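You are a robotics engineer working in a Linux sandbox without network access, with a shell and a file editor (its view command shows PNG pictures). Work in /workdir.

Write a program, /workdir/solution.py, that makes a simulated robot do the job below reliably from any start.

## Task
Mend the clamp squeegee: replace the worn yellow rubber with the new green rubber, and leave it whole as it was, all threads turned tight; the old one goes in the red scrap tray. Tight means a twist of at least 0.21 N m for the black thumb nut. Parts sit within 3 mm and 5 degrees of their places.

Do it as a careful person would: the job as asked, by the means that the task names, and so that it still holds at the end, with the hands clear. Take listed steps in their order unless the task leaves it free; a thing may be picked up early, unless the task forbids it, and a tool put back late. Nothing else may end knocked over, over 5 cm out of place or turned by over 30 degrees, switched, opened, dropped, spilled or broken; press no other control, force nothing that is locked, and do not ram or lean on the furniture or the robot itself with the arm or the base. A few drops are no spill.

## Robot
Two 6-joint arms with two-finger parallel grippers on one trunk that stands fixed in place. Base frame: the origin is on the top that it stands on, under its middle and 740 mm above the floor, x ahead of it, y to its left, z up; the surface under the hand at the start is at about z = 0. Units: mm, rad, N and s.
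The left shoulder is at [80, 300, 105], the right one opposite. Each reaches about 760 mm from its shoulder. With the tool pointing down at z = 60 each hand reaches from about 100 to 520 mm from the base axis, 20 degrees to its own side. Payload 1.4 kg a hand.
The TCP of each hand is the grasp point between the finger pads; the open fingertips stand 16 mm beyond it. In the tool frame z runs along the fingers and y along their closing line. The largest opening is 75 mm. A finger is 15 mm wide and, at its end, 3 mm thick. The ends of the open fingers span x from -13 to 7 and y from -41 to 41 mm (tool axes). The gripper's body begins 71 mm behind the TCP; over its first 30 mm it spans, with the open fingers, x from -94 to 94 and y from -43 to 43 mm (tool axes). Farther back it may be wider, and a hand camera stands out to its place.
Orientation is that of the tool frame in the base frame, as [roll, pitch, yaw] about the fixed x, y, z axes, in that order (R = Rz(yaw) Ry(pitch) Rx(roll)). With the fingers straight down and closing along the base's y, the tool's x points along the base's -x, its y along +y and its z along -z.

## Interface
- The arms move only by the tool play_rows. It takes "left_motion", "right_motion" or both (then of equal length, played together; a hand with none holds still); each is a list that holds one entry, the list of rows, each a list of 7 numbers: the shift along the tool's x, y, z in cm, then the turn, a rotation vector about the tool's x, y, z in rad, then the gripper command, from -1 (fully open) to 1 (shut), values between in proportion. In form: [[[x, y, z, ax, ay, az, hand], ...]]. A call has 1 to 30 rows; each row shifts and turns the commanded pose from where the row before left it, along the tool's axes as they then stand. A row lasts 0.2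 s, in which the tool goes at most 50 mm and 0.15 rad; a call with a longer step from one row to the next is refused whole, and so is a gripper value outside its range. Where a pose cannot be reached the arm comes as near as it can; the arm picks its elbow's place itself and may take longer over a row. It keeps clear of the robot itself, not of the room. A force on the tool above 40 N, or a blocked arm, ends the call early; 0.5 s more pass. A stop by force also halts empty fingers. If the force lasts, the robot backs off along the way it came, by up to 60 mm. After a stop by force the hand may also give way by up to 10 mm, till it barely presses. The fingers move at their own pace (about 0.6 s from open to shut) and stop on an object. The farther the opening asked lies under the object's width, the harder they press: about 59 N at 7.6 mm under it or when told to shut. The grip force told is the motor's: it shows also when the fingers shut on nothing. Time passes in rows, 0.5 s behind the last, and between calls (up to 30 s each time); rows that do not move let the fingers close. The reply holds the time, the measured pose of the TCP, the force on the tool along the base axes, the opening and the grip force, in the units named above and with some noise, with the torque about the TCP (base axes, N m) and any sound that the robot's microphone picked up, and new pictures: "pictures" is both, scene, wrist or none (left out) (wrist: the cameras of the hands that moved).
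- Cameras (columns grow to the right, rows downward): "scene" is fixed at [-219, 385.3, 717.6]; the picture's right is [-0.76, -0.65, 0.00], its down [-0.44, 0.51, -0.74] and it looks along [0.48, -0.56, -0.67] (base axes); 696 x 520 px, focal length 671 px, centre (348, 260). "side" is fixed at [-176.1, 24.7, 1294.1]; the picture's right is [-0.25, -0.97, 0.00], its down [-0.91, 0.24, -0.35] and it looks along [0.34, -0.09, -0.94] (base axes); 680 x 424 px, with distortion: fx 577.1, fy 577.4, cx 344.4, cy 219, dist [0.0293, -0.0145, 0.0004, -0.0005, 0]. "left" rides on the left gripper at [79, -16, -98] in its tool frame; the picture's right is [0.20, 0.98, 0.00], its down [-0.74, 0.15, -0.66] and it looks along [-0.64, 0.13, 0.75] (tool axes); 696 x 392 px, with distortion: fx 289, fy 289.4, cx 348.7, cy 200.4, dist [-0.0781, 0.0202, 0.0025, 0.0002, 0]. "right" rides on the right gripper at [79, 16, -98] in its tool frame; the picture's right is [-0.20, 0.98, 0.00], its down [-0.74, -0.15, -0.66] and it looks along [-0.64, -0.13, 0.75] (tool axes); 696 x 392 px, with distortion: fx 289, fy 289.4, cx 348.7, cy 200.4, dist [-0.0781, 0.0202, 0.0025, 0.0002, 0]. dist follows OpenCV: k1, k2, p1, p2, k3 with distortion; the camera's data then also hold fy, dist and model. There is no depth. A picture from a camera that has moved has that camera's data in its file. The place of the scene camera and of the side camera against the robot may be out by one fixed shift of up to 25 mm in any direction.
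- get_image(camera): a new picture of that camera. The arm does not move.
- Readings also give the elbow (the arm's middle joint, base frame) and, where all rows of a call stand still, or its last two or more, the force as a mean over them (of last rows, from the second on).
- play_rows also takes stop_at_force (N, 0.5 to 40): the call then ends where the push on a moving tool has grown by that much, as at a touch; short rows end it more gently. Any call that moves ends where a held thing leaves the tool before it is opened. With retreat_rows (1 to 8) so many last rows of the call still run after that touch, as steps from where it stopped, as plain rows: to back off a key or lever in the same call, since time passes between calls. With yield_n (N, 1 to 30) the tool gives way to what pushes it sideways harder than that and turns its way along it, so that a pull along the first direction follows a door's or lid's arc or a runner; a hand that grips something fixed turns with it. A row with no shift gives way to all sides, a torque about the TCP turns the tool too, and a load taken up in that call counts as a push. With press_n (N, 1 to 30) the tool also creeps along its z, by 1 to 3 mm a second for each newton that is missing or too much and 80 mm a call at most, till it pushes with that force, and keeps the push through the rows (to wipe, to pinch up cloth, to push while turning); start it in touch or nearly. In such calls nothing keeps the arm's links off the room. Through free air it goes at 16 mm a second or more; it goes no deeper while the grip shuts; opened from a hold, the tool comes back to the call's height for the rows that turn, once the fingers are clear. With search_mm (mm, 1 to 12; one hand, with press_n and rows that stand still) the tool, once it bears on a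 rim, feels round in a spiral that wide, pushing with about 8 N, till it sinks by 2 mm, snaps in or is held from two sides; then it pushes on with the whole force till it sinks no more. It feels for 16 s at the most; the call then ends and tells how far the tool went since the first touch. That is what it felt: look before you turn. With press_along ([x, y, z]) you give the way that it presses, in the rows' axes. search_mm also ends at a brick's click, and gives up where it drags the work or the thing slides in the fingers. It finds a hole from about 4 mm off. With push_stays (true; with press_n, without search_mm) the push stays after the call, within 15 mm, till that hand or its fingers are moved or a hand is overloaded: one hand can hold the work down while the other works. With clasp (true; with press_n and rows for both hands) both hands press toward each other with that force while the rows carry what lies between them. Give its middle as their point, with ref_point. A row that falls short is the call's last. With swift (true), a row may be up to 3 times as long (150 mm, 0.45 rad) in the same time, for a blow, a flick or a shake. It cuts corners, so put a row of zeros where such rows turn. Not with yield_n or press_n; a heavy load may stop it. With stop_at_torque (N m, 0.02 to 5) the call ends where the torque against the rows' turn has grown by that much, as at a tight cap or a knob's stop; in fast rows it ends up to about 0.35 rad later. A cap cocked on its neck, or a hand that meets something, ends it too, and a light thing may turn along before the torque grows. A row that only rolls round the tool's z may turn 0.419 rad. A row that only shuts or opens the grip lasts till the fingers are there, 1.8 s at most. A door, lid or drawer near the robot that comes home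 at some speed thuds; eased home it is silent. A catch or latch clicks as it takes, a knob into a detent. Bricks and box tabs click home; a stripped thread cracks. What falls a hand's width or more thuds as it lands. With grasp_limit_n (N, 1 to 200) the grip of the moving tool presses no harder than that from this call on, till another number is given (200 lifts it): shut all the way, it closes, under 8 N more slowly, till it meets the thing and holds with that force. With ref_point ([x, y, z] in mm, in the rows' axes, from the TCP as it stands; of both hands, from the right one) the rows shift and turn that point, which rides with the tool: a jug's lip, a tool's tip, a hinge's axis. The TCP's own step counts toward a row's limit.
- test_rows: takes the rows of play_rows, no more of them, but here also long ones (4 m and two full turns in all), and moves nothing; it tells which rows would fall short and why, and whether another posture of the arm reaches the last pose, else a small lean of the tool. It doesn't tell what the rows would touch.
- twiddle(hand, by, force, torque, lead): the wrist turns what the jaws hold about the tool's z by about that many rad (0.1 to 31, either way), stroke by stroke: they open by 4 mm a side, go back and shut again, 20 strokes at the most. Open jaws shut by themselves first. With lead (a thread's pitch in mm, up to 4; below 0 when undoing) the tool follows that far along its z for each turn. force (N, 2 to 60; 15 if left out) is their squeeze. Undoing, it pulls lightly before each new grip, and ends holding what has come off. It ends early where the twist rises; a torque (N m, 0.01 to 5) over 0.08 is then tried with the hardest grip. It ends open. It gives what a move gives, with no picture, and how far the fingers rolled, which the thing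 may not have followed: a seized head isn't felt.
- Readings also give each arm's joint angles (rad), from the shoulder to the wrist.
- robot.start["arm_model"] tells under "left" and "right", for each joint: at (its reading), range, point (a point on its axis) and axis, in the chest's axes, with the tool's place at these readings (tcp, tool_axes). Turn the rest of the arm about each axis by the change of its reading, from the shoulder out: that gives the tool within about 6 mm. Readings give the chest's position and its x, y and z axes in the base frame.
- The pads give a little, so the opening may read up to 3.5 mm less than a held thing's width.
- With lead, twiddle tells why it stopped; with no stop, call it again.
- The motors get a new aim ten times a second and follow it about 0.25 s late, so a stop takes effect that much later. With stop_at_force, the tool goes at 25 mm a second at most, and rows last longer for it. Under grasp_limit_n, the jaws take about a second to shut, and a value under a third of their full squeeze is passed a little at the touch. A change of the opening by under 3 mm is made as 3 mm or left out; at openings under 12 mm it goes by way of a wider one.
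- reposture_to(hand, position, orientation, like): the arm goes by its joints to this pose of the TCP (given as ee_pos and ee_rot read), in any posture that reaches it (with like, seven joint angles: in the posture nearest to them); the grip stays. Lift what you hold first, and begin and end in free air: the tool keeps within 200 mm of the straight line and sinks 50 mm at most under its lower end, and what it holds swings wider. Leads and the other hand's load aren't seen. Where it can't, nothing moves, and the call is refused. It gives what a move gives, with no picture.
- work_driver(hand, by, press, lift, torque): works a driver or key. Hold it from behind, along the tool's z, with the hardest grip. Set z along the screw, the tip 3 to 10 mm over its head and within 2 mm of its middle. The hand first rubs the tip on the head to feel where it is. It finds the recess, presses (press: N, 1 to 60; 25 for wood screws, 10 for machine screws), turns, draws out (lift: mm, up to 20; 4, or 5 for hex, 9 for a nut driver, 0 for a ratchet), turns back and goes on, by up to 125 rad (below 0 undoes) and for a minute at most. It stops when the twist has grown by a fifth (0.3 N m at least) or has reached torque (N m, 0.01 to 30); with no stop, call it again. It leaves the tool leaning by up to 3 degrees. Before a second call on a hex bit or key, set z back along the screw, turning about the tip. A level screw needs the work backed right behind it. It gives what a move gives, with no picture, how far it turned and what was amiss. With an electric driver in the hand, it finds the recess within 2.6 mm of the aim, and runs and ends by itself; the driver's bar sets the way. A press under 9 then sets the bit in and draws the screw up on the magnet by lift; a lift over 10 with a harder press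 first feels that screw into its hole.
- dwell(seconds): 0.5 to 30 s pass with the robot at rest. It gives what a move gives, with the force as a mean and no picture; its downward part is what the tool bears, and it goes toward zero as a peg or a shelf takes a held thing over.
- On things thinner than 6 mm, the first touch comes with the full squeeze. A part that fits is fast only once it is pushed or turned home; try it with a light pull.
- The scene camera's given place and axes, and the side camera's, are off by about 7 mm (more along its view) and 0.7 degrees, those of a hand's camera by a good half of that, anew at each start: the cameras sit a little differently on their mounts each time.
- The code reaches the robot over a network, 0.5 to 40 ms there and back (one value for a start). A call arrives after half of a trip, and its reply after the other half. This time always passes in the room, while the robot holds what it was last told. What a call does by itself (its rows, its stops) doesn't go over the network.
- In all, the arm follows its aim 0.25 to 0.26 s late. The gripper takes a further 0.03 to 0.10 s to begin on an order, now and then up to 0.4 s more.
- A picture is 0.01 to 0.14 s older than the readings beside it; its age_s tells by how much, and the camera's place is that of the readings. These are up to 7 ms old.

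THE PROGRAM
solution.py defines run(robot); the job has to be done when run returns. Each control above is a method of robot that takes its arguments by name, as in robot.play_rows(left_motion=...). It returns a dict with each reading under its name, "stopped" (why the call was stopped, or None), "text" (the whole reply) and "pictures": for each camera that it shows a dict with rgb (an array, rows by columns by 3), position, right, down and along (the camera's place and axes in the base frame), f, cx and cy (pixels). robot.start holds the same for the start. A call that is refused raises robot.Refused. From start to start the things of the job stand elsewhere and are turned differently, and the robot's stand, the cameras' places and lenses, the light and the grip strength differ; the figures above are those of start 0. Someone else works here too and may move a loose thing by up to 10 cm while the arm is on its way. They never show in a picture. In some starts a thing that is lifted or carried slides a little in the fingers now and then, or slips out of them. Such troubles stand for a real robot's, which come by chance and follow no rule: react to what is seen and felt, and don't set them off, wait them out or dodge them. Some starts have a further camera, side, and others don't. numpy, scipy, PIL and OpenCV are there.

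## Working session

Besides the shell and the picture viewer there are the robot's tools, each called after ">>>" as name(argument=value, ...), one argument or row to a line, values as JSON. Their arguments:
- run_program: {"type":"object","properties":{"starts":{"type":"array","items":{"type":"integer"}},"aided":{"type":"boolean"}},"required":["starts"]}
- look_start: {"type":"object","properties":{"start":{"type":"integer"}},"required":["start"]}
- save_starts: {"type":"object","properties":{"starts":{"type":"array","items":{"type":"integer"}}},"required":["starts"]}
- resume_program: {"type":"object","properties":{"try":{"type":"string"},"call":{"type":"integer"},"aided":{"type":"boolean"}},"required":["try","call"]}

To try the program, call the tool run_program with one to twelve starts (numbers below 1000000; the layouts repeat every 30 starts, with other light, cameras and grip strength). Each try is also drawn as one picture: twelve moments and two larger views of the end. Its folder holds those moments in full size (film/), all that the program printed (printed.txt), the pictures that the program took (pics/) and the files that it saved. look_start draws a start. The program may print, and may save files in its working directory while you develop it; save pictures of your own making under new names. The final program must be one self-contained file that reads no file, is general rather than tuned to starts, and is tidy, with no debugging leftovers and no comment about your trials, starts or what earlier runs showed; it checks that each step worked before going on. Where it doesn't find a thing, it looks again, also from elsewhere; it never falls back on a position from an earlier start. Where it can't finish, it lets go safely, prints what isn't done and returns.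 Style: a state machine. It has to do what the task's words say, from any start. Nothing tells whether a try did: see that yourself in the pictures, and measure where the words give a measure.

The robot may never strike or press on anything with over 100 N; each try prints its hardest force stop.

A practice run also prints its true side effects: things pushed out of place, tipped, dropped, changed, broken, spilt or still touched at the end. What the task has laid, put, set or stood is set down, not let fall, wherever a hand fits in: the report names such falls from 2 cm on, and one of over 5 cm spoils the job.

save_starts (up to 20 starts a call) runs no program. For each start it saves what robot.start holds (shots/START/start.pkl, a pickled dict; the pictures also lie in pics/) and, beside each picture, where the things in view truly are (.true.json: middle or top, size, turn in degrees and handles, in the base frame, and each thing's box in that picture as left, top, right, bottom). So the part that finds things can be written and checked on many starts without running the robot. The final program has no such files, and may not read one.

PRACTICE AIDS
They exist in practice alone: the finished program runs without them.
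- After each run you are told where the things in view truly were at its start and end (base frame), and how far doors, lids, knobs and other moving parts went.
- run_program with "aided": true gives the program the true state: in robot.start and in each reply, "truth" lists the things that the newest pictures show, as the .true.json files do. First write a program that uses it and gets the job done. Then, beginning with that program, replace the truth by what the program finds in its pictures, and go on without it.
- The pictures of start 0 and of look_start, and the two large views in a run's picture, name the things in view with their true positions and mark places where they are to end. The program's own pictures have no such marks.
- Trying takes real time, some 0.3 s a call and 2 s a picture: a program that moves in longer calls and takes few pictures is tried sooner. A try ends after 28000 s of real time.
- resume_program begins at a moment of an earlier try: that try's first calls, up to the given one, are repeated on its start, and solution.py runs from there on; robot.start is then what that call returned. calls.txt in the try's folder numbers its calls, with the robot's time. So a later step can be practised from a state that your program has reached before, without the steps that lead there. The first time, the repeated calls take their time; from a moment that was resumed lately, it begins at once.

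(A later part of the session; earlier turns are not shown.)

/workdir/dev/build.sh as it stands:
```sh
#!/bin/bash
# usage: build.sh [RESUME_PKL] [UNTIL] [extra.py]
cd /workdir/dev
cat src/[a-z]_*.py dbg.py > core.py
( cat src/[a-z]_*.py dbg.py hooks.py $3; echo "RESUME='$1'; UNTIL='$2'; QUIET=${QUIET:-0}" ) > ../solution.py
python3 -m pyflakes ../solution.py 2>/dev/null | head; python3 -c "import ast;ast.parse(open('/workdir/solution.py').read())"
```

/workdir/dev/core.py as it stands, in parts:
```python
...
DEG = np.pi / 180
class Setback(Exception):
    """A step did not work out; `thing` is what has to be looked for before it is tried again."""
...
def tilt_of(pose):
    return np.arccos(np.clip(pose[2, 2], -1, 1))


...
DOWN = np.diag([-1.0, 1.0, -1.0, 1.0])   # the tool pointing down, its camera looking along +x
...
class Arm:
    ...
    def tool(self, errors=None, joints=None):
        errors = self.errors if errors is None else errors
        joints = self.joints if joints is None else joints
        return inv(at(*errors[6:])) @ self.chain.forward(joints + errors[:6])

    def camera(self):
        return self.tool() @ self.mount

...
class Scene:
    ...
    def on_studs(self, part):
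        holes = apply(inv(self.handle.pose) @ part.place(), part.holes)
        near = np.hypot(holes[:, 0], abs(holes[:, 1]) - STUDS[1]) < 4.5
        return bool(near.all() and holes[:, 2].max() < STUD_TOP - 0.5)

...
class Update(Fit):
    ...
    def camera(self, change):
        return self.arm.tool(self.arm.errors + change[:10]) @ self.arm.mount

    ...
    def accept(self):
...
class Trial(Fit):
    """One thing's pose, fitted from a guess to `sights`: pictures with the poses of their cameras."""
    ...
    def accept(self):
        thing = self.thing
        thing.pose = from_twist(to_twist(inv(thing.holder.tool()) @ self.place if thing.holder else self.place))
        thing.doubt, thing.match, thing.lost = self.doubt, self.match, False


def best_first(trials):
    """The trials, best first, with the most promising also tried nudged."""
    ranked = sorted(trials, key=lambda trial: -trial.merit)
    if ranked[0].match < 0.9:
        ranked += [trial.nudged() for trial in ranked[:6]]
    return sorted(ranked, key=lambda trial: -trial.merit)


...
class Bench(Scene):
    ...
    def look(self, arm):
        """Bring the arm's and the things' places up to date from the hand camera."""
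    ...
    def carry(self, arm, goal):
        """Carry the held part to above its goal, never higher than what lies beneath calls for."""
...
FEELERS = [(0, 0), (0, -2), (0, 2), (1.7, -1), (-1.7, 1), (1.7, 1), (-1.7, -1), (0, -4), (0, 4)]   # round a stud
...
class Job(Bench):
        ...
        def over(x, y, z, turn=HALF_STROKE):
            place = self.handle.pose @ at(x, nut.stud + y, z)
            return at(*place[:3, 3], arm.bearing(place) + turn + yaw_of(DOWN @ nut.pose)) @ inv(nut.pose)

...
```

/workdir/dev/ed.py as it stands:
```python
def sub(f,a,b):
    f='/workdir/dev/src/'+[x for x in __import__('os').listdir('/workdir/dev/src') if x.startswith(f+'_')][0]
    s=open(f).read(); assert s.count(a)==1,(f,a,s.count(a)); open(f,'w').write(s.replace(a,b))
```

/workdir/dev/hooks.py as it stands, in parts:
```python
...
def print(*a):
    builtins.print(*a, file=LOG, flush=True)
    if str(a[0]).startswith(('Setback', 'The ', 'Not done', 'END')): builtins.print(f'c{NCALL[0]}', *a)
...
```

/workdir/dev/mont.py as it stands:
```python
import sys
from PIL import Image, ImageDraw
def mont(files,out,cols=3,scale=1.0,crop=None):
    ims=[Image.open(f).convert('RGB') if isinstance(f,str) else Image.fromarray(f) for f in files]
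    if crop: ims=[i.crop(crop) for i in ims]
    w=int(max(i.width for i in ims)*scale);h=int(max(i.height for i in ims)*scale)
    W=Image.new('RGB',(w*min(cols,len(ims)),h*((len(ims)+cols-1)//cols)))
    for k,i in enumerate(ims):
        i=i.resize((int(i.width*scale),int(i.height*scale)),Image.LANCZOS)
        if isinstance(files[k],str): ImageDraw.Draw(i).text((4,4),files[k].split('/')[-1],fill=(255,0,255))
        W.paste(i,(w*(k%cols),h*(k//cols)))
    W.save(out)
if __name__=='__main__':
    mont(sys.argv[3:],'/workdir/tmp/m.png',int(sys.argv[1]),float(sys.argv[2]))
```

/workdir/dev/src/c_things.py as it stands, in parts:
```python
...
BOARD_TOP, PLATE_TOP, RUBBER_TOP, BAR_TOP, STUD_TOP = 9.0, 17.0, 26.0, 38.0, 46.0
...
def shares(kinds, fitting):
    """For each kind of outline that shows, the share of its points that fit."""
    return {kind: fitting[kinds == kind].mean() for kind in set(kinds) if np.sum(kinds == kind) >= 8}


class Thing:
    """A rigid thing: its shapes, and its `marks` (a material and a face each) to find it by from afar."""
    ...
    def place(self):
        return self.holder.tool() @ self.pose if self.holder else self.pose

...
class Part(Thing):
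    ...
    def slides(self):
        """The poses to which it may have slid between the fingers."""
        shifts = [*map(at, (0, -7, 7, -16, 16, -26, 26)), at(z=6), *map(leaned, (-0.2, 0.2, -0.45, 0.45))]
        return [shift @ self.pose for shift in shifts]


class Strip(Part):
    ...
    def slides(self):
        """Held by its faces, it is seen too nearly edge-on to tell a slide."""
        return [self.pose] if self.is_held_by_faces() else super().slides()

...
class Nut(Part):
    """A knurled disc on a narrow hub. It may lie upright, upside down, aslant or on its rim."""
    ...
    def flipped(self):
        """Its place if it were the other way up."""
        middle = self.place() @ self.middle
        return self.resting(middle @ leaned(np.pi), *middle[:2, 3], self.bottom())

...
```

```bash
cd /workdir/dev && export OMP_NUM_THREADS=1 OPENBLAS_NUM_THREADS=1; cat > e1.py <<'EOF'
from ed import sub
sub('f', '''        view = self.look(arm)
        if thing.match < GOOD:
            guesses = arm.tool() @ thing.slides() if thing.holder else [thing.pose]
            leeway = (3, 3, 5, 2) if thing.holder else (3, 0.3, 0.2, 3)
            best = best_first(Trial(self, [(view, arm.camera())], thing, guess, leeway) for guess in guesses)[0]
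            if best.match > max(0.6, thing.match + 0.1):
                best.accept()
        return thing.seen
''', '''        sights = [(self.look(arm), arm.camera())]
        leeway = (3, 3, 5, 2) if thing.holder else (3, 0.3, 0.2, 3)

        def refit(*guesses):
            return best_first(Trial(self, sights, thing, guess, leeway) for guess in guesses)[0]

        if thing in self.nuts and thing.match < SURE and not self.on_studs(thing):
            same, other = refit(thing.place()), refit(thing.flipped())
            if other.match > max(SURE, same.match + 0.1) and other.merit > 1.5 * same.merit:
                other.accept()
                raise Setback(f'the {thing.name} is the other way up')
        if thing.match < GOOD:
            best = refit(*arm.tool() @ thing.slides()) if thing.holder else refit(thing.pose)
            if best.match > max(0.6, thing.match + 0.1):
                best.accept()
        return thing.seen
''')
sub('c', '''ENOUGH_POINTS = 24       # of an outline, to judge it by
FAIR, GOOD = 0.36, 0.7   # shares of an outline that a picture bears out
''', '''ENOUGH_POINTS = 24       # of an outline, to judge it by
FAIR, GOOD, SURE = 0.36, 0.7, 0.85   # shares of an outline that a picture bears out
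''')
sub('g', '''        self.carry(arm, over(0, 0, STUD_TOP, 0) @ nut.pose)
        for x, y in FEELERS[:7]:
            if tilt_of(DOWN @ nut.pose) > 12 * DEG:
                raise Setback('is askew in the fingers', nut)
''', '''        for x, y in FEELERS[:7]:
            if tilt_of(DOWN @ nut.pose) > 12 * DEG:
                raise Setback('is askew in the fingers', nut)
            self.carry(arm, over(x, y, STUD_TOP, 0) @ nut.pose)
''')
EOF
python3 e1.py && ./build.sh; python3 mk_ep.py > /workdir/tmp/ep.txt; time python3 t_ep.py n0 n1 > /workdir/tmp/ep_new.txt; cat /workdir/tmp/ep_new.txt
```

```text
Still running in the background as job /tmp/bash_jobs.1000/a36750713102 (pid 10317).
```

```bash
cat /workdir/tmp/ep_new.txt; cd /workdir/dev; python3 - <<'EOF'
import pickle
EP=pickle.load(open('/workdir/tmp/ep.pkl','rb'))
ks=[int(l.split()[0]) for l in open('/workdir/tmp/ep_new.txt') if ' of ' not in l]
print(' | '.join(f"{k} {EP[k]['run'][:3]}_{EP[k]['run'][9:]} #{EP[k]['ids'][0]} {[int(v) for v in [x for x in EP[k]['T'] if x][0]]}" for k in ks))
EOF
```

```text
7 n0 0.52 355 41° | 0.60 362 44° | 1.00 2 0° | 1.00 2 0° | 0.95 3 0° | 0.90 3 0°
27 n1 0.62 26 46° | 0.56 22 -4° | 0.53 20 46° | 0.47 27 46°
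28 n1 0.70 330 -3° | 0.56 26 46°
29 n1 0.77 331 -3° | 0.78 331 -3° | 0.71 4 124° | 0.71 3 125° | 0.66 330 105° | 0.49 324 106°
35 n0 1.00 61 51° | 1.00 62 54°
39 n0 0.96 4 5° | 0.99 3 1° | 0.98 2 3°
45 n1 1.00 2 180° | 1.00 2 180°
77 n0 0.68 22 0° | 0.63 9 0° | 0.64 11 0° | 0.67 3 0° | 0.71 2 -0° | 0.71 3 0°
93 n0 0.79 2 -180° | 0.81 2 -0°
105 n1 1.00 2 0° | 1.00 5 11°
107 n1 0.97 6 4° | 0.96 4 0°
114 n0 1.00 3 0° | 1.00 4 0°
164 n1 0.46 133 46° | 1.00 2 0° | 1.00 1 0°
194 n0 0.82 2 -180° | 0.98 2 -4°
195 n1 0.70 1 0° | 0.61 2 0° | 0.61 2 0° | 0.66 2 -0° | 0.82 5 46°
214 n1 0.96 3 -180° | 0.93 2 -0°
240 n0 0.88 2 -180° | 0.90 2 -0°
254 n0 0.96 4 2° | 0.97 3 1°
18 of 89 time 10.9
7 020_17 #106 [-114, -66, 17, 34, 0] | 27 023_34 #24 [26, -38, 29, 267, 44] | 28 023_34 #37 [26, -38, 29, 267, 44] | 29 023_34 #41 [26, -38, 29, 267, 44] | 35 023_34 #195 [33, -38, 25, 256, 0] | 39 023_35 #11 [-26, -54, 36, 146, 32] | 45 023_35 #166 [-74, 45, 17, 255, 0] | 77 023_44 #15 [26, -52, 31, 189, 90] | 93 023_47 #73 [-94, -129, 17, 45, 180] | 105 024_60 #151 [-65, 22, 17, -43, 0] | 107 024_61 #30 [-25, 45, 36, 86, 30] | 114 024_62 #9 [-59, -49, 17, 33, 0] | 164 024_70 #168 [-100, 42, 17, 171, 0] | 194 028_101 #15 [-62, -54, 17, -78, 180] | 195 028_101 #33 [-50, 29, 23, -4, 90] | 214 028_104 #30 [-72, 39, 17, -57, 180] | 240 028_96 #10 [-64, -49, 17, 252, 180] | 254 028_98 #11 [-49, -52, 20, 41, 34]
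```

```bash
cd /workdir/dev && export OMP_NUM_THREADS=1 OPENBLAS_NUM_THREADS=1; cat >> off.py <<'EOF'
if os.environ.get('OLDNUT'):
    def _j(self, points, kinds, fitting):
        fits = shares(kinds, fitting)
        if 'hole' in fits: return min(fits['hole'], fitting.mean() + 0.1)
        return min(fits.get('hub', 0), fitting.mean())
    Nut.judge=_j; Nut.showing=Thing.showing
EOF
time OLDNUT=1 python3 t_ep.py 7 27 28 29 45 77 93 105 164 194 195 214 240
```

```text
7 n0 0.52 355 41° | 0.60 362 44° | 1.00 2 0° | 1.00 2 0° | 1.00 2 180° | 0.43 150 139°
27 n1 0.62 26 46° | 0.56 22 -4° | 0.53 20 46° | 0.47 27 46°
28 n1 0.70 330 -3° | 0.56 26 46°
29 n1 0.77 331 -3° | 0.78 331 -3° | 0.68 2 126° | 0.69 2 126° | 0.66 330 105° | 0.49 324 106°
45 n1 1.00 2 180° | 1.00 3 0°
77 n0 0.68 22 0° | 0.63 9 0° | 0.64 11 0° | 0.67 3 0° | 0.72 3 0° | 0.71 3 0°
93 n0 0.79 2 -180° | 0.88 2 -3°
105 n1 1.00 2 0° | 1.00 5 11°
164 n1 0.46 133 46° | 1.00 3 168° | 1.00 1 0°
194 n0 1.00 6 -11° | 0.98 2 -4°
195 n1 0.70 1 0° | 0.61 2 0° | 0.61 2 0° | 0.66 2 -0° | 0.82 5 46°
214 n1 0.96 3 -180° | 0.93 2 -0°
240 n0 1.00 4 -8° | 0.90 2 -0°
13 of 13 time 13.3
real	5m24.944s
user	10m20.670s
sys	0m0.543s
```

```bash
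cd /workdir/dev && ./build.sh "" "" x3.py && tail -3 ../solution.py
```

```text
    while job.state not in (State.DONE, State.FAILED): job.step()
    print('END', job.state.name, {k.name: v for k, v in job.setbacks.items() if v})
RESUME=''; UNTIL=''; QUIET=0
```

>>> run_program(
  starts=[94,99,101,106,107,108,109,120,121,122,123,124],
  aided=true,
)

```text
start 94: the program ran to its end; ended at 1292 s after 485 calls; force stops 0; side effects: none; picture: runs/030_start94/film.png
truly, at the start (base frame, mm): new green rubber middle [326.0, 153.0, 22.0], turned 0.0 degrees; clamp bar middle [345.0, -173.0, 32.0], turned -90.0 degrees; black thumb nut middle [345.0, -113.0, 46.0], turned -90.0 degrees; black thumb nut middle [344.0, -233.0, 46.0], turned -90.0 degrees; worn yellow rubber middle [335.0, -173.0, 21.0], turned -90.0 degrees; red scrap tray top [324.0, -442.0, 13.0], turned 0.0 degrees; squeegee handle middle [382.0, -173.0, 28.0], turned -90.0 degrees; squeegee board middle [325.0, -172.0, 9.0], turned -90.0 degrees; red scrap tray middle [324.0, -442.0, 20.0], turned 0.0 degrees; squeegee leaflet middle [599.0, -234.0, 133.0], turned -88.0 degrees
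truly, at the end (base frame, mm): new green rubber middle [335.0, -171.0, 21.0], turned -91.0 degrees; clamp bar middle [345.0, -171.0, 32.0], turned -91.0 degrees; black thumb nut middle [346.0, -111.0, 46.0], turned -59.0 degrees; black thumb nut middle [344.0, -231.0, 46.0], turned 23.0 degrees; worn yellow rubber middle [324.0, -445.0, 18.0], turned 179.0 degrees; red scrap tray top [324.0, -443.0, 13.0], turned 0.0 degrees; squeegee handle middle [382.0, -172.0, 28.0], turned -91.0 degrees; squeegee board middle [325.0, -173.0, 9.0], turned -90.0 degrees; red scrap tray middle [324.0, -443.0, 20.0], turned 0.0 degrees; squeegee leaflet middle [599.0, -234.0, 133.0], turned -88.0 degrees
c68 The DROP n0 16 20 (-59.8 -51.3 55.9 | -0.6 -0.9 35.5) ['blac(-1 59 46 y0 t0)', 'blac(-54 -50 17 y47 t0)']
c68 Setback (take off the right nut): the right arm the held thing left the tool
c149 The DROP n1 15 22 (-49.3 24.4 54.6 | -0.5 -0.5 60.1) ['blac(-47 29 21 y35 t44)', 'blac(-70 -43 17 y64 t0)']
c149 Setback (take off the left nut): the right arm the held thing left the tool
c154 Setback (take off the left nut): the left nut is not where it was
c161 Setback (take off the left nut): the left nut is the other way up
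c177 The DROP bar 15 21 (-17.4 -123.8 64.5 | 0.7 -0.7 22.0) ['clam(-14 -114 33 y-64 t11)']
c177 Setback (lift off the clamp bar): the right arm the held thing left the tool
c214 The DROP new 16 22 (-86.7 182.4 49.1 | -0.3 -0.3 -68.8) ['new (-84 199 14 y24 t0)']
c214 Setback (put the new rubber on the studs): the left arm the held thing left the tool
c224 Setback (put the new rubber on the studs): the new rubber is hemmed in
c232 Setback (put the new rubber on the studs): the new rubber is hemmed in
c239 Setback (put the new rubber on the studs): the new rubber is hemmed in
c281 The DROP bar 6 9 (-9.7 -17.2 75.3 | -0.2 -0.1 90.4) ['clam(-20 -15 32 y0 t4)']
c281 Setback (put the clamp bar back): the right arm the held thing left the tool
c409 The left nut is tight at 0.36 N m.
c475 The right nut is tight at 0.43 N m.
c485 The squeegee is mended.
c485 END DONE {'UNDO_RIGHT_NUT': 1, 'UNDO_LEFT_NUT': 3, 'REMOVE_BAR': 1, 'FIT_NEW': 4, 'FIT_BAR': 1}

start 99: the program ran to its end; ended at 1305 s after 472 calls; force stops 0; side effects: none; picture: runs/030_start99/film.png
truly, at the start (base frame, mm): new green rubber middle [291.0, 209.0, 22.0], turned 4.0 degrees; clamp bar middle [334.0, -114.0, 32.0], turned -86.0 degrees; black thumb nut middle [330.0, -54.0, 46.0], turned -86.0 degrees; black thumb nut middle [338.0, -174.0, 46.0], turned -86.0 degrees; worn yellow rubber middle [324.0, -115.0, 21.0], turned -86.0 degrees; red scrap tray top [333.0, -385.0, 13.0], turned 4.0 degrees; red scrap tray middle [333.0, -385.0, 20.0], turned 4.0 degrees; squeegee handle middle [371.0, -111.0, 28.0], turned -86.0 degrees; squeegee board middle [314.0, -116.0, 9.0], turned -86.0 degrees; squeegee leaflet middle [578.0, -2.0, 133.0], turned -90.0 degrees
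truly, at the end (base frame, mm): new green rubber middle [323.0, -115.0, 21.0], turned -86.0 degrees; clamp bar middle [333.0, -113.0, 32.0], turned -87.0 degrees; black thumb nut middle [330.0, -54.0, 46.0], turned 37.0 degrees; black thumb nut middle [337.0, -174.0, 46.0], turned -77.0 degrees; worn yellow rubber middle [333.0, -387.0, 18.0], turned -176.0 degrees; red scrap tray top [333.0, -385.0, 13.0], turned 4.0 degrees; red scrap tray middle [333.0, -385.0, 20.0], turned 4.0 degrees; squeegee handle middle [371.0, -111.0, 28.0], turned -87.0 degrees; squeegee board middle [314.0, -116.0, 9.0], turned -86.0 degrees; squeegee leaflet middle [578.0, -2.0, 133.0], turned -90.0 degrees
c69 The DROP n0 5 20 (-15.8 -57.9 76.8 | -0.6 -0.9 92.3) ['blac(-1 59 46 y0 t0)', 'blac(-60 -60 17 y264 t180)']
c69 Setback (take off the right nut): the right arm the held thing left the tool
c152 The DROP n1 17 22 (-57.0 19.5 56.9 | -0.4 -0.5 57.4) ['blac(-53 24 17 y30 t0)', 'blac(-70 -50 23 y263 t90)']
c152 Setback (take off the left nut): the right arm the held thing left the tool
c174 The DROP bar 5 21 (-5.9 -43.1 73.4 | 0.1 -0.2 67.8) ['clam(-6 -26 32 y-21 t0)']
c174 Setback (lift off the clamp bar): the right arm the held thing left the tool
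c197 The DROP old 18 28 (-21.1 -185.2 64.1 | -0.1 -0.1 29.1) ['worn(-15 -169 39 y-57 t4)']
c197 Setback (lay the worn rubber in the scrap tray): the right arm the held thing left the tool
c221 The DROP new 20 22 (-107.5 148.2 48.0 | -0.7 0.2 -85.8) ['new (-102 164 14 y8 t0)']
c221 Setback (put the new rubber on the studs): the left arm the held thing left the tool
c256 Setback (start the right nut): the right nut is hemmed in
c261 Setback (start the right nut): the right nut is the other way up
c263 Setback (start the right nut): the right nut is the other way up
c267 Setback (start the right nut): the right nut is hemmed in
c277 The DROP n0 3 20 (-68.9 -48.5 86.9 | -0.0 23.4 83.1) ['blac(-70 14 17 y63 t0)', 'blac(-68 -28 17 y187 t180)']
c277 Setback (start the right nut): the right arm the held thing left the tool
c404 The left nut is tight at 0.37 N m.
c463 The right nut is tight at 0.41 N m.
c472 The squeegee is mended.
c472 END DONE {'UNDO_RIGHT_NUT': 1, 'UNDO_LEFT_NUT': 1, 'REMOVE_BAR': 1, 'SCRAP_OLD': 1, 'FIT_NEW': 1, 'START_RIGHT_NUT': 5}

start 101: the program ran to its end; ended at 4032 s after 546 calls; force stops 0; side effects: squeegee nut1 on the floor; picture: runs/030_start101/film.png
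truly, at the start (base frame, mm): new green rubber middle [311.0, 245.0, 22.0], turned 6.0 degrees; clamp bar middle [366.0, -76.0, 32.0], turned -84.0 degrees; black thumb nut middle [359.0, -16.0, 46.0], turned -84.0 degrees; black thumb nut middle [372.0, -136.0, 46.0], turned -84.0 degrees; worn yellow rubber middle [356.0, -77.0, 21.0], turned -84.0 degrees; red scrap tray top [374.0, -347.0, 13.0], turned 6.0 degrees; red scrap tray middle [374.0, -347.0, 20.0], turned 6.0 degrees; squeegee handle middle [403.0, -72.0, 28.0], turned -84.0 degrees; squeegee board middle [346.0, -78.0, 9.0], turned -84.0 degrees; squeegee leaflet middle [616.0, -77.0, 133.0], turned -87.0 degrees
truly, at the end (base frame, mm): new green rubber middle [355.0, -76.0, 22.0], turned -84.0 degrees; clamp bar middle [365.0, -75.0, 32.0], turned -84.0 degrees; black thumb nut middle [371.0, -136.0, 51.0], turned 131.0 degrees; black thumb nut middle [-714.0, 966.0, -726.0], turned 116.0 degrees; worn yellow rubber middle [374.0, -347.0, 18.0], turned -174.0 degrees; red scrap tray top [374.0, -347.0, 13.0], turned 6.0 degrees; red scrap tray middle [374.0, -347.0, 20.0], turned 6.0 degrees; squeegee handle middle [402.0, -72.0, 28.0], turned -84.0 degrees; squeegee board middle [345.0, -78.0, 9.0], turned -84.0 degrees; squeegee leaflet middle [616.0, -77.0, 133.0], turned -87.0 degrees
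c74 The DROP n0 8 20 (-28.6 -57.7 68.4 | -0.6 -0.4 81.4) ['blac(-1 59 46 y0 t0)', 'blac(-58 -56 17 y-73 t180)']
c74 Setback (take off the right nut): the right arm the held thing left the tool
c175 The DROP n1 13 22 (-43.6 27.2 55.7 | 0.1 0.2 75.9) ['blac(-47 31 22 y21 t60)', 'blac(-80 -52 23 y-93 t90)']
c175 Setback (take off the left nut): the right arm the held thing left the tool
c181 Setback (take off the left nut): the left nut is not where it was
c202 The DROP bar 6 21 (-5.8 -52.1 74.5 | 0.3 -0.8 62.9) ['clam(-13 -43 32 y-23 t0)']
c202 Setback (lift off the clamp bar): the right arm the held thing left the tool
c226 The DROP old 10 28 (-15.0 -103.8 69.8 | 0.7 -0.4 56.3) ['worn(-13 -88 45 y-31 t11)']
c226 Setback (lay the worn rubber in the scrap tray): the right arm the held thing left the tool
c251 The DROP new 11 22 (-64.3 227.4 48.4 | 0.3 0.3 -47.5) ['new (-64 245 14 y47 t0)']
c251 Setback (put the new rubber on the studs): the left arm the held thing left the tool
c278 The DROP new 6 21 (-95.5 85.2 49.1 | 0.4 0.2 90.1) ['new (-110 100 14 y-6 t0)']
c278 Setback (put the new rubber on the studs): the right arm the held thing left the tool
c309 The DROP bar 4 9 (-21.9 -21.7 75.7 | -0.3 -0.0 90.1) ['clam(-69 -21 15 y-2 t180)']
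c309 Setback (put the clamp bar back): the right arm the held thing left the tool
c357 The DROP n0 2 13 (-83.0 -0.5 65.3 | 0.2 -0.2 45.2) ['blac(-88 11 17 y-51 t0)', 'blac(-965 1149 -726 y200 t90)']
c357 Setback (start the right nut): the right arm the held thing left the tool
c387 Setback (start the right nut): the right nut does not come to rest
c431 Setback (start the left nut): the left nut is nowhere to be seen
c446 Setback (start the left nut): the left nut is not where it was
c459 Setback (start the left nut): the left nut is not where it was
c473 Setback (start the left nut): the left nut is not where it was
c486 Setback (start the left nut): the left nut is nowhere to be seen
c500 Setback (start the left nut): the left nut is nowhere to be seen
c514 Setback (start the left nut): the left nut is not where it was
c526 Setback (start the left nut): the left nut is not where it was
c542 Setback (start the left nut): the left nut is nowhere to be seen
c546 Not done: start the left nut; tighten the left nut; tighten the right nut; check the mended squeegee
c546 END FAILED {'UNDO_RIGHT_NUT': 1, 'UNDO_LEFT_NUT': 2, 'REMOVE_BAR': 1, 'SCRAP_OLD': 1, 'FIT_NEW': 2, 'FIT_BAR': 1, 'START_RIGHT_NUT': 2, 'START_LEFT_NUT': 9}

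start 106: the program ran to its end; ended at 1058 s after 430 calls; force stops 0; side effects: none; picture: runs/030_start106/film.png
truly, at the start (base frame, mm): new green rubber middle [324.0, 234.0, 22.0], turned 3.0 degrees; clamp bar middle [358.0, -90.0, 32.0], turned -87.0 degrees; black thumb nut middle [355.0, -30.0, 46.0], turned -87.0 degrees; black thumb nut middle [361.0, -150.0, 46.0], turned -87.0 degrees; worn yellow rubber middle [348.0, -91.0, 21.0], turned -87.0 degrees; red scrap tray top [350.0, -361.0, 13.0], turned 3.0 degrees; red scrap tray middle [350.0, -361.0, 20.0], turned 3.0 degrees; squeegee handle middle [395.0, -89.0, 28.0], turned -87.0 degrees; squeegee board middle [338.0, -91.0, 9.0], turned -87.0 degrees; squeegee leaflet middle [606.0, -103.0, 133.0], turned -91.0 degrees
truly, at the end (base frame, mm): new green rubber middle [349.0, -89.0, 21.0], turned -88.0 degrees; clamp bar middle [359.0, -88.0, 32.0], turned -88.0 degrees; black thumb nut middle [356.0, -29.0, 46.0], turned 3.0 degrees; black thumb nut middle [360.0, -149.0, 46.0], turned -16.0 degrees; worn yellow rubber middle [351.0, -360.0, 18.0], turned -178.0 degrees; red scrap tray top [350.0, -361.0, 13.0], turned 3.0 degrees; red scrap tray middle [350.0, -361.0, 20.0], turned 3.0 degrees; squeegee handle middle [395.0, -88.0, 28.0], turned -88.0 degrees; squeegee board middle [338.0, -91.0, 9.0], turned -87.0 degrees; squeegee leaflet middle [606.0, -103.0, 133.0], turned -91.0 degrees
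c165 The DROP old 5 28 (-12.3 -52.5 73.6 | -0.1 -0.2 72.8) ['worn(-27 -32 33 y-4 t18)']
c165 Setback (lay the worn rubber in the scrap tray): the right arm the held thing left the tool
c203 The DROP new 4 8 (-27.0 -18.8 74.9 | -0.1 -0.7 90.4) ['new (-32 -19 25 y-1 t8)']
c203 Setback (put the new rubber on the studs): the right arm the held thing left the tool
c231 The DROP bar 17 21 (-40.2 -58.1 50.9 | 0.3 -0.9 77.0) ['clam(-49 -57 25 y-15 t15)']
c231 Setback (put the clamp bar back): the right arm the held thing left the tool
c357 The left nut is tight at 0.43 N m.
c421 The right nut is tight at 0.38 N m.
c430 The squeegee is mended.
c430 END DONE {'SCRAP_OLD': 1, 'FIT_NEW': 1, 'FIT_BAR': 1}

start 107: the program ran to its end; ended at 1318 s after 500 calls; force stops 0; side effects: none; picture: runs/030_start107/film.png
truly, at the start (base frame, mm): new green rubber middle [292.0, 199.0, 22.0], turned -2.0 degrees; clamp bar middle [298.0, -127.0, 32.0], turned -92.0 degrees; black thumb nut middle [301.0, -67.0, 46.0], turned -92.0 degrees; black thumb nut middle [296.0, -187.0, 46.0], turned -92.0 degrees; worn yellow rubber middle [288.0, -126.0, 21.0], turned -92.0 degrees; red scrap tray top [267.0, -396.0, 13.0], turned -2.0 degrees; red scrap tray middle [267.0, -396.0, 20.0], turned -2.0 degrees; squeegee handle middle [336.0, -128.0, 28.0], turned -92.0 degrees; squeegee leaflet middle [545.0, -116.0, 133.0], turned -94.0 degrees; squeegee board middle [278.0, -126.0, 9.0], turned -92.0 degrees
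truly, at the end (base frame, mm): new green rubber middle [287.0, -125.0, 21.0], turned -93.0 degrees; clamp bar middle [297.0, -125.0, 32.0], turned -93.0 degrees; black thumb nut middle [301.0, -66.0, 46.0], turned 110.0 degrees; black thumb nut middle [295.0, -186.0, 46.0], turned 171.0 degrees; worn yellow rubber middle [267.0, -396.0, 18.0], turned 177.0 degrees; red scrap tray top [267.0, -396.0, 13.0], turned -2.0 degrees; red scrap tray middle [267.0, -396.0, 20.0], turned -2.0 degrees; squeegee handle middle [336.0, -127.0, 28.0], turned -93.0 degrees; squeegee leaflet middle [545.0, -116.0, 133.0], turned -94.0 degrees; squeegee board middle [279.0, -126.0, 9.0], turned -92.0 degrees
c134 The DROP n1 7 21 (-24.0 42.0 66.8 | -0.1 -0.7 109.5) ['blac(-53 81 23 y265 t90)', 'blac(-71 -47 17 y26 t0)']
c134 Setback (take off the left nut): the right arm the held thing left the tool
c141 Setback (take off the left nut): the left nut is hemmed in
c167 The DROP bar 12 21 (-12.8 -101.7 73.7 | -0.1 -0.8 35.8) ['clam(-10 -92 34 y-50 t10)']
c167 Setback (lift off the clamp bar): the right arm the held thing left the tool
c190 The DROP old 18 28 (-18.5 -182.6 65.7 | 0.1 -0.1 29.3) ['worn(-15 -169 39 y-58 t4)']
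c190 Setback (lay the worn rubber in the scrap tray): the right arm the held thing left the tool
c216 The DROP new 1 15 (-19.9 316.8 50.7 | 0.1 -0.0 -5.0) ['new (-16 325 22 y90 t0)']
c216 Setback (put the new rubber on the studs): the left arm the held thing left the tool
c241 The DROP new 6 8 (-15.7 -8.9 74.2 | -0.0 0.3 90.2) ['new (-25 -8 28 y0 t38)']
c241 Setback (put the new rubber on the studs): the right arm the held thing left the tool
c289 The DROP n0 6 9 (-21.6 -60.7 73.9 | -0.2 -0.3 31.1) ['blac(-94 111 17 y251 t0)', 'blac(-70 -55 17 y-12 t180)']
c289 Setback (start the right nut): the right arm the held thing left the tool
c308 Setback (start the right nut): the right nut is hemmed in
c423 The left nut is tight at 0.36 N m.
c491 The right nut is tight at 0.37 N m.
c500 The squeegee is mended.
c500 END DONE {'UNDO_LEFT_NUT': 2, 'REMOVE_BAR': 1, 'SCRAP_OLD': 1, 'FIT_NEW': 2, 'START_RIGHT_NUT': 2}

start 108: the program ran to its end; ended at 1260 s after 478 calls; force stops 0; side effects: none; picture: runs/030_start108/film.png
truly, at the start (base frame, mm): new green rubber middle [295.0, 196.0, 22.0], turned 0.0 degrees; clamp bar middle [315.0, -129.0, 32.0], turned -90.0 degrees; black thumb nut middle [315.0, -69.0, 46.0], turned -90.0 degrees; black thumb nut middle [315.0, -189.0, 46.0], turned -90.0 degrees; worn yellow rubber middle [305.0, -129.0, 21.0], turned -90.0 degrees; red scrap tray top [296.0, -399.0, 13.0], turned 0.0 degrees; red scrap tray middle [296.0, -399.0, 20.0], turned 0.0 degrees; squeegee handle middle [353.0, -129.0, 28.0], turned -90.0 degrees; squeegee board middle [295.0, -129.0, 9.0], turned -90.0 degrees; squeegee leaflet middle [571.0, -79.0, 133.0], turned -92.0 degrees
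truly, at the end (base frame, mm): new green rubber middle [305.0, -128.0, 21.0], turned -91.0 degrees; clamp bar middle [315.0, -128.0, 32.0], turned -91.0 degrees; black thumb nut middle [316.0, -68.0, 46.0], turned -97.0 degrees; black thumb nut middle [315.0, -188.0, 46.0], turned 107.0 degrees; worn yellow rubber middle [295.0, -401.0, 18.0], turned -180.0 degrees; red scrap tray top [296.0, -399.0, 13.0], turned 0.0 degrees; red scrap tray middle [296.0, -399.0, 20.0], turned 0.0 degrees; squeegee handle middle [353.0, -129.0, 28.0], turned -90.0 degrees; squeegee board middle [295.0, -129.0, 9.0], turned -90.0 degrees; squeegee leaflet middle [571.0, -79.0, 133.0], turned -92.0 degrees
c72 The DROP n0 18 20 (-68.0 -50.4 51.4 | -0.8 -1.1 39.0) ['blac(-1 59 46 y0 t0)', 'blac(-60 -49 17 y39 t0)']
c72 Setback (take off the right nut): the right arm the held thing left the tool
c183 The DROP new 5 22 (-36.8 281.3 49.1 | -0.0 0.0 -21.6) ['new (-37 292 20 y73 t7)']
c183 Setback (put the new rubber on the studs): the left arm the held thing left the tool
c206 Setback (put the new rubber on the studs): the right arm stopped in row 7 (right hand): the held thing left the tool; the commanded pose is now the measured one
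c215 Setback (put the new rubber on the studs): the new rubber is not where it was
c250 The DROP bar 2 21 (-25.8 -152.6 66.4 | -0.0 -0.3 9.0) ['clam(-20 -159 15 y-86 t0)']
c250 Setback (put the clamp bar back): the right arm the held thing left the tool
c277 The DROP n0 4 9 (-38.9 -56.3 65.6 | 0.0 -0.1 29.0) ['blac(-70 13 17 y20 t0)', 'blac(-59 -50 23 y1 t90)']
c277 Setback (start the right nut): the right arm the held thing left the tool
c314 The DROP n1 4 10 (-40.9 32.9 67.6 | 0.3 -0.4 38.9) ['blac(-48 30 20 y17 t39)', 'blac(-1 -61 51 y40 t0)']
c314 Setback (start the left nut): the right arm the held thing left the tool
c406 The left nut is tight at 0.37 N m.
c469 The right nut is tight at 0.39 N m.
c478 The squeegee is mended.
c478 END DONE {'UNDO_RIGHT_NUT': 1, 'FIT_NEW': 3, 'FIT_BAR': 1, 'START_RIGHT_NUT': 1, 'START_LEFT_NUT': 1}

start 109: the program ran to its end; ended at 1079 s after 425 calls; force stops 0; side effects: none; picture: runs/030_start109/film.png
truly, at the start (base frame, mm): new green rubber middle [322.0, 203.0, 22.0], turned -4.0 degrees; clamp bar middle [322.0, -123.0, 32.0], turned -94.0 degrees; black thumb nut middle [325.0, -63.0, 46.0], turned -94.0 degrees; black thumb nut middle [318.0, -183.0, 46.0], turned -94.0 degrees; worn yellow rubber middle [312.0, -122.0, 21.0], turned -94.0 degrees; red scrap tray top [285.0, -391.0, 13.0], turned -4.0 degrees; red scrap tray middle [285.0, -391.0, 20.0], turned -4.0 degrees; squeegee handle middle [359.0, -125.0, 28.0], turned -94.0 degrees; squeegee leaflet middle [574.0, -160.0, 133.0], turned -95.0 degrees; squeegee board middle [302.0, -121.0, 9.0], turned -94.0 degrees
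truly, at the end (base frame, mm): new green rubber middle [312.0, -122.0, 21.0], turned -94.0 degrees; clamp bar middle [322.0, -122.0, 32.0], turned -94.0 degrees; black thumb nut middle [326.0, -62.0, 46.0], turned 114.0 degrees; black thumb nut middle [317.0, -182.0, 46.0], turned -16.0 degrees; worn yellow rubber middle [284.0, -391.0, 18.0], turned 177.0 degrees; red scrap tray top [285.0, -391.0, 13.0], turned -4.0 degrees; red scrap tray middle [285.0, -391.0, 20.0], turned -4.0 degrees; squeegee handle middle [359.0, -125.0, 28.0], turned -94.0 degrees; squeegee leaflet middle [574.0, -160.0, 133.0], turned -95.0 degrees; squeegee board middle [302.0, -122.0, 9.0], turned -94.0 degrees
c140 The DROP n1 2 21 (-6.6 51.9 78.7 | -0.0 -0.1 130.2) ['blac(-4 50 53 y42 t89)', 'blac(-71 -48 17 y30 t0)']
c140 Setback (take off the left nut): the right arm the held thing left the tool
c195 The DROP new 7 21 (-99.9 76.7 51.1 | 0.1 -0.3 90.2) ['new (-110 91 19 y-1 t13)']
c195 Setback (put the new rubber on the studs): the right arm the held thing left the tool
c228 The DROP bar 1 8 (-37.8 -37.2 54.8 | 0.6 0.1 89.9) ['clam(-45 -35 31 y1 t2)']
c228 Setback (put the clamp bar back): the right arm the held thing left the tool
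c354 The left nut is tight at 0.42 N m.
c416 The right nut is tight at 0.35 N m.
c425 The squeegee is mended.
c425 END DONE {'UNDO_LEFT_NUT': 1, 'FIT_NEW': 1, 'FIT_BAR': 1}

start 120: the program ran to its end; ended at 1290 s after 470 calls; force stops 0; side effects: none; picture: runs/030_start120/film.png
truly, at the start (base frame, mm): new green rubber middle [296.0, 210.0, 22.0], turned -2.0 degrees; clamp bar middle [306.0, -115.0, 32.0], turned -92.0 degrees; black thumb nut middle [308.0, -55.0, 46.0], turned -92.0 degrees; black thumb nut middle [304.0, -175.0, 46.0], turned -92.0 degrees; worn yellow rubber middle [296.0, -115.0, 21.0], turned -92.0 degrees; red scrap tray top [277.0, -384.0, 13.0], turned -2.0 degrees; red scrap tray middle [277.0, -384.0, 20.0], turned -2.0 degrees; squeegee handle middle [343.0, -116.0, 28.0], turned -92.0 degrees; squeegee board middle [286.0, -115.0, 9.0], turned -92.0 degrees; squeegee leaflet middle [543.0, -64.0, 133.0], turned -91.0 degrees
truly, at the end (base frame, mm): new green rubber middle [295.0, -115.0, 21.0], turned 88.0 degrees; clamp bar middle [306.0, -115.0, 32.0], turned -92.0 degrees; black thumb nut middle [307.0, -55.0, 46.0], turned 57.0 degrees; black thumb nut middle [303.0, -175.0, 46.0], turned 29.0 degrees; worn yellow rubber middle [277.0, -385.0, 18.0], turned 178.0 degrees; red scrap tray top [277.0, -384.0, 13.0], turned -2.0 degrees; red scrap tray middle [277.0, -384.0, 20.0], turned -2.0 degrees; squeegee handle middle [343.0, -116.0, 28.0], turned -92.0 degrees; squeegee board middle [286.0, -115.0, 9.0], turned -92.0 degrees; squeegee leaflet middle [543.0, -64.0, 133.0], turned -91.0 degrees
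c68 The DROP n0 3 20 (-8.8 -59.0 74.1 | 0.1 -0.3 110.7) ['blac(-1 59 46 y0 t0)', 'blac(-50 -69 17 y189 t180)']
c68 Setback (take off the right nut): the right arm the held thing left the tool
c75 Setback (take off the right nut): the right nut is not where it was
c81 Setback (take off the right nut): the right nut is not where it was
c154 The DROP n1 2 21 (-4.3 53.7 78.1 | -0.9 -0.6 132.2) ['blac(-8 47 48 y78 t28)', 'blac(-74 -50 23 y84 t90)']
c154 Setback (take off the left nut): the right arm the held thing left the tool
c176 The DROP bar 19 21 (-23.7 -160.3 56.3 | -0.2 -0.4 3.7) ['clam(-17 -148 15 y-81 t0)']
c176 Setback (lift off the clamp bar): the right arm the held thing left the tool
c200 The DROP new 7 23 (-51.2 266.4 48.9 | -0.3 -0.1 -28.9) ['new (-53 276 18 y65 t10)']
c200 Setback (put the new rubber on the studs): the left arm the held thing left the tool
c224 The DROP new 7 9 (-16.1 -11.2 71.9 | 0.5 -0.4 90.5) ['new (-23 -10 31 y0 t48)']
c224 Setback (put the new rubber on the studs): the right arm the held thing left the tool
c239 Setback (put the new rubber on the studs): the new rubber does not come to rest
c275 The DROP bar 6 9 (-8.5 -15.6 79.7 | -0.9 0.4 90.1) ['clam(-20 -14 32 y0 t5)']
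c275 Setback (put the clamp bar back): the right arm the held thing left the tool
c300 The DROP n0 14 20 (-72.0 -52.1 75.0 | 0.1 -25.2 84.6) ['blac(-73 16 17 y87 t0)', 'blac(-75 -55 17 y66 t0)']
c300 Setback (start the right nut): the right arm the held thing left the tool
c400 The left nut is tight at 0.35 N m.
c461 The right nut is tight at 0.36 N m.
c470 The squeegee is mended.
c470 END DONE {'UNDO_RIGHT_NUT': 3, 'UNDO_LEFT_NUT': 1, 'REMOVE_BAR': 1, 'FIT_NEW': 3, 'FIT_BAR': 1, 'START_RIGHT_NUT': 1}

start 121: the program ran to its end; ended at 1126 s after 445 calls; force stops 0; side effects: none; picture: runs/030_start121/film.png
truly, at the start (base frame, mm): new green rubber middle [308.0, 170.0, 22.0], turned -5.0 degrees; clamp bar middle [299.0, -156.0, 32.0], turned -95.0 degrees; black thumb nut middle [305.0, -96.0, 46.0], turned -95.0 degrees; black thumb nut middle [294.0, -215.0, 46.0], turned -95.0 degrees; worn yellow rubber middle [289.0, -155.0, 21.0], turned -95.0 degrees; red scrap tray top [255.0, -423.0, 13.0], turned -5.0 degrees; squeegee handle middle [337.0, -159.0, 28.0], turned -95.0 degrees; squeegee leaflet middle [562.0, -199.0, 133.0], turned -97.0 degrees; red scrap tray middle [255.0, -423.0, 20.0], turned -5.0 degrees; squeegee board middle [279.0, -154.0, 9.0], turned -95.0 degrees
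truly, at the end (base frame, mm): new green rubber middle [289.0, -155.0, 21.0], turned -96.0 degrees; clamp bar middle [300.0, -156.0, 32.0], turned -96.0 degrees; black thumb nut middle [305.0, -96.0, 46.0], turned 1.0 degrees; black thumb nut middle [293.0, -215.0, 46.0], turned -16.0 degrees; worn yellow rubber middle [256.0, -423.0, 18.0], turned 175.0 degrees; red scrap tray top [255.0, -423.0, 13.0], turned -5.0 degrees; squeegee handle middle [337.0, -159.0, 28.0], turned -96.0 degrees; squeegee leaflet middle [562.0, -199.0, 133.0], turned -97.0 degrees; squeegee board middle [279.0, -154.0, 9.0], turned -95.0 degrees; red scrap tray middle [255.0, -423.0, 20.0], turned -5.0 degrees
c133 The DROP n1 13 21 (-47.0 28.3 56.8 | -0.2 -0.7 79.6) ['blac(-54 36 23 y-13 t90)', 'blac(-70 -47 17 y31 t0)']
c133 Setback (take off the left nut): the right arm the held thing left the tool
c155 The DROP bar 5 21 (-6.2 -44.9 74.1 | 0.0 -0.8 67.1) ['clam(-9 -32 32 y-20 t0)']
c155 Setback (lift off the clamp bar): the right arm the held thing left the tool
c178 The DROP old 14 28 (-17.3 -144.1 61.7 | -0.3 -0.2 42.7) ['worn(-17 -124 36 y-42 t6)']
c178 Setback (lay the worn rubber in the scrap tray): the right arm the held thing left the tool
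c202 The DROP new 2 22 (-23.0 306.4 49.4 | -0.1 -0.2 -9.1) ['new (-23 317 22 y86 t0)']
c202 Setback (put the new rubber on the studs): the left arm the held thing left the tool
c239 The DROP bar 6 8 (-6.6 -11.7 73.4 | 0.3 -0.1 89.8) ['clam(-18 -11 40 y0 t45)']
c239 Setback (put the clamp bar back): the right arm the held thing left the tool
c289 The DROP n1 2 10 (-53.7 24.7 53.9 | -0.1 -0.1 48.8) ['blac(-59 24 17 y-25 t0)', 'blac(-1 -60 51 y-70 t0)']
c289 Setback (start the left nut): the right arm the held thing left the tool
c370 The left nut is tight at 0.37 N m.
c436 The right nut is tight at 0.50 N m.
c445 The squeegee is mended.
c445 END DONE {'UNDO_LEFT_NUT': 1, 'REMOVE_BAR': 1, 'SCRAP_OLD': 1, 'FIT_NEW': 1, 'FIT_BAR': 1, 'START_LEFT_NUT': 1}

start 122: the program ran to its end; ended at 663 s after 256 calls; force stops 0; side effects: none; picture: runs/030_start122/film.png
truly, at the start (base frame, mm): new green rubber middle [310.0, 148.0, 22.0], turned -5.0 degrees; clamp bar middle [301.0, -178.0, 32.0], turned -95.0 degrees; black thumb nut middle [306.0, -118.0, 46.0], turned -95.0 degrees; black thumb nut middle [295.0, -238.0, 46.0], turned -95.0 degrees; worn yellow rubber middle [291.0, -177.0, 21.0], turned -95.0 degrees; red scrap tray top [256.0, -445.0, 13.0], turned -5.0 degrees; squeegee handle middle [338.0, -181.0, 28.0], turned -95.0 degrees; squeegee leaflet middle [558.0, -199.0, 133.0], turned -92.0 degrees; squeegee board middle [281.0, -176.0, 9.0], turned -95.0 degrees; red scrap tray middle [256.0, -445.0, 20.0], turned -5.0 degrees
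truly, at the end (base frame, mm): new green rubber middle [290.0, -175.0, 23.0], turned -95.0 degrees; clamp bar middle [250.0, -260.0, 35.0], turned -134.0 degrees; black thumb nut middle [231.0, -156.0, 17.0], turned -4.0 degrees; black thumb nut middle [226.0, -218.0, 17.0], turned -69.0 degrees; worn yellow rubber middle [256.0, -446.0, 18.0], turned 175.0 degrees; red scrap tray top [256.0, -445.0, 13.0], turned -5.0 degrees; squeegee handle middle [337.0, -180.0, 28.0], turned -95.0 degrees; squeegee leaflet middle [558.0, -199.0, 133.0], turned -92.0 degrees; squeegee board middle [281.0, -176.0, 9.0], turned -95.0 degrees; red scrap tray middle [256.0, -445.0, 20.0], turned -5.0 degrees
c141 The DROP n1 11 22 (-36.0 32.8 68.0 | -1.0 -0.5 87.7) ['blac(-31 35 34 y54 t0)', 'blac(-71 -46 17 y26 t0)']
c141 Setback (take off the left nut): the right arm the held thing left the tool
c174 The DROP old 10 28 (-16.3 -103.1 73.1 | -0.5 0.1 56.3) ['worn(-15 -87 45 y-31 t11)']
c174 Setback (lay the worn rubber in the scrap tray): the right arm the held thing left the tool
c200 The DROP new 6 22 (-43.3 269.0 50.2 | -0.5 -0.0 -26.2) ['new (-43 282 19 y68 t12)']
c200 Setback (put the new rubber on the studs): the left arm the held thing left the tool
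c237 The DROP bar 12 21 (-38.4 -90.4 72.3 | 0.6 -0.2 53.8) ['clam(-44 -86 35 y-39 t46)']
c237 Setback (put the clamp bar back): the right arm the held thing left the tool
c242 Setback (put the clamp bar back): the right arm fell short of its aim
c243 Setback (empty the hands): the right arm fell short of its aim
c244 Setback (empty the hands): the right arm fell short of its aim
c246 Setback (put the clamp bar back): the right arm fell short of its aim
c247 Setback (empty the hands): the right arm fell short of its aim
c249 Setback (put the clamp bar back): the right arm fell short of its aim
c250 Setback (empty the hands): the right arm fell short of its aim
c252 Setback (put the clamp bar back): the right arm fell short of its aim
c253 Setback (let go and report): the right arm fell short of its aim
c254 Setback (let go and report): the right arm fell short of its aim
c256 Not done: put the clamp bar back; start the right nut; start the left nut; tighten the left nut; tighten the right nut; check the mended squeegee
c256 END FAILED {'UNDO_LEFT_NUT': 1, 'SCRAP_OLD': 1, 'FIT_NEW': 1, 'FIT_BAR': 9}

start 123: the program ran to its end; ended at 1351 s after 490 calls; force stops 0; side effects: none; picture: runs/030_start123/film.png
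truly, at the start (base frame, mm): new green rubber middle [291.0, 215.0, 22.0], turned 5.0 degrees; clamp bar middle [342.0, -107.0, 32.0], turned -85.0 degrees; black thumb nut middle [336.0, -47.0, 46.0], turned -85.0 degrees; black thumb nut middle [348.0, -166.0, 46.0], turned -85.0 degrees; worn yellow rubber middle [332.0, -108.0, 21.0], turned -85.0 degrees; red scrap tray top [348.0, -377.0, 13.0], turned 5.0 degrees; red scrap tray middle [348.0, -377.0, 20.0], turned 5.0 degrees; squeegee handle middle [380.0, -103.0, 28.0], turned -85.0 degrees; squeegee board middle [322.0, -109.0, 9.0], turned -85.0 degrees; squeegee leaflet middle [604.0, -110.0, 133.0], turned -85.0 degrees
truly, at the end (base frame, mm): new green rubber middle [332.0, -108.0, 21.0], turned -84.0 degrees; clamp bar middle [342.0, -107.0, 32.0], turned -84.0 degrees; black thumb nut middle [336.0, -47.0, 46.0], turned 24.0 degrees; black thumb nut middle [347.0, -167.0, 46.0], turned -158.0 degrees; worn yellow rubber middle [349.0, -378.0, 18.0], turned -175.0 degrees; red scrap tray top [348.0, -378.0, 13.0], turned 5.0 degrees; red scrap tray middle [348.0, -378.0, 20.0], turned 5.0 degrees; squeegee handle middle [379.0, -103.0, 28.0], turned -85.0 degrees; squeegee board middle [322.0, -109.0, 9.0], turned -85.0 degrees; squeegee leaflet middle [604.0, -110.0, 133.0], turned -85.0 degrees
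c153 The DROP bar 1 21 (-0.5 -13.5 73.5 | -0.3 -0.2 85.3) ['clam(-1 0 32 y0 t0)']
c153 Setback (lift off the clamp bar): the right arm the held thing left the tool
c177 The DROP old 13 28 (-19.0 -133.6 72.9 | 0.2 -0.6 46.3) ['worn(-12 -119 36 y-40 t7)']
c177 Setback (lay the worn rubber in the scrap tray): the right arm the held thing left the tool
c201 The DROP new 4 22 (-33.4 288.7 47.8 | -0.2 0.2 -17.6) ['new (-36 299 21 y78 t9)']
c201 Setback (put the new rubber on the studs): the left arm the held thing left the tool
c239 The DROP bar 3 8 (-26.0 -24.8 74.9 | 0.0 -0.0 89.3) ['clam(-50 -25 23 y0 t90)']
c239 Setback (put the clamp bar back): the right arm the held thing left the tool
c246 Setback (put the clamp bar back): the clamp bar is not where it was
c333 The DROP n1 7 11 (-25.9 42.5 73.1 | 0.4 -0.8 36.8) ['blac(-29 42 34 y14 t0)', 'blac(1 -60 51 y129 t0)']
c333 Setback (start the left nut): the right arm the held thing left the tool
c414 The left nut is tight at 0.36 N m.
c481 The right nut is tight at 0.37 N m.
c490 The squeegee is mended.
c490 END DONE {'REMOVE_BAR': 1, 'SCRAP_OLD': 1, 'FIT_NEW': 1, 'FIT_BAR': 2, 'START_LEFT_NUT': 1}

start 124: the program ran to its end; ended at 990 s after 415 calls; force stops 0; side effects: none; picture: runs/030_start124/film.png
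truly, at the start (base frame, mm): new green rubber middle [326.0, 153.0, 22.0], turned 0.0 degrees; clamp bar middle [345.0, -173.0, 32.0], turned -90.0 degrees; black thumb nut middle [345.0, -113.0, 46.0], turned -90.0 degrees; black thumb nut middle [344.0, -233.0, 46.0], turned -90.0 degrees; worn yellow rubber middle [335.0, -173.0, 21.0], turned -90.0 degrees; red scrap tray top [324.0, -442.0, 13.0], turned 0.0 degrees; squeegee handle middle [382.0, -173.0, 28.0], turned -90.0 degrees; squeegee board middle [325.0, -172.0, 9.0], turned -90.0 degrees; red scrap tray middle [324.0, -442.0, 20.0], turned 0.0 degrees; squeegee leaflet middle [599.0, -234.0, 133.0], turned -88.0 degrees
truly, at the end (base frame, mm): new green rubber middle [336.0, -173.0, 21.0], turned -91.0 degrees; clamp bar middle [346.0, -173.0, 32.0], turned -91.0 degrees; black thumb nut middle [346.0, -112.0, 46.0], turned -5.0 degrees; black thumb nut middle [344.0, -232.0, 46.0], turned 5.0 degrees; worn yellow rubber middle [322.0, -444.0, 18.0], turned 180.0 degrees; red scrap tray top [324.0, -443.0, 13.0], turned 0.0 degrees; squeegee handle middle [382.0, -173.0, 28.0], turned -91.0 degrees; squeegee board middle [325.0, -173.0, 9.0], turned -90.0 degrees; red scrap tray middle [324.0, -443.0, 20.0], turned 0.0 degrees; squeegee leaflet middle [599.0, -234.0, 133.0], turned -88.0 degrees
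c150 The DROP bar 19 21 (-23.9 -157.3 56.3 | -0.3 -0.0 4.2) ['clam(-18 -147 15 y-82 t0)']
c150 Setback (lift off the clamp bar): the right arm the held thing left the tool
c160 Setback (lay the worn rubber in the scrap tray): the right arm stopped in row 13 (right hand): the held thing left the tool; the commanded pose is now the measured one
c213 The DROP bar 13 20 (-37.4 -75.4 73.8 | -0.3 -0.5 63.5) ['clam(-43 -75 29 y-28 t13)']
c213 Setback (put the clamp bar back): the right arm the held thing left the tool
c237 The DROP n0 3 9 (-46.8 -52.1 67.4 | -0.1 -0.1 15.4) ['blac(-70 14 17 y16 t0)', 'blac(-53 -49 17 y20 t0)']
c237 Setback (start the right nut): the right arm the held thing left the tool
c336 The left nut is tight at 0.38 N m.
c405 The right nut is tight at 0.36 N m.
c415 The squeegee is mended.
c415 END DONE {'REMOVE_BAR': 1, 'SCRAP_OLD': 1, 'FIT_BAR': 1, 'START_RIGHT_NUT': 1}
```

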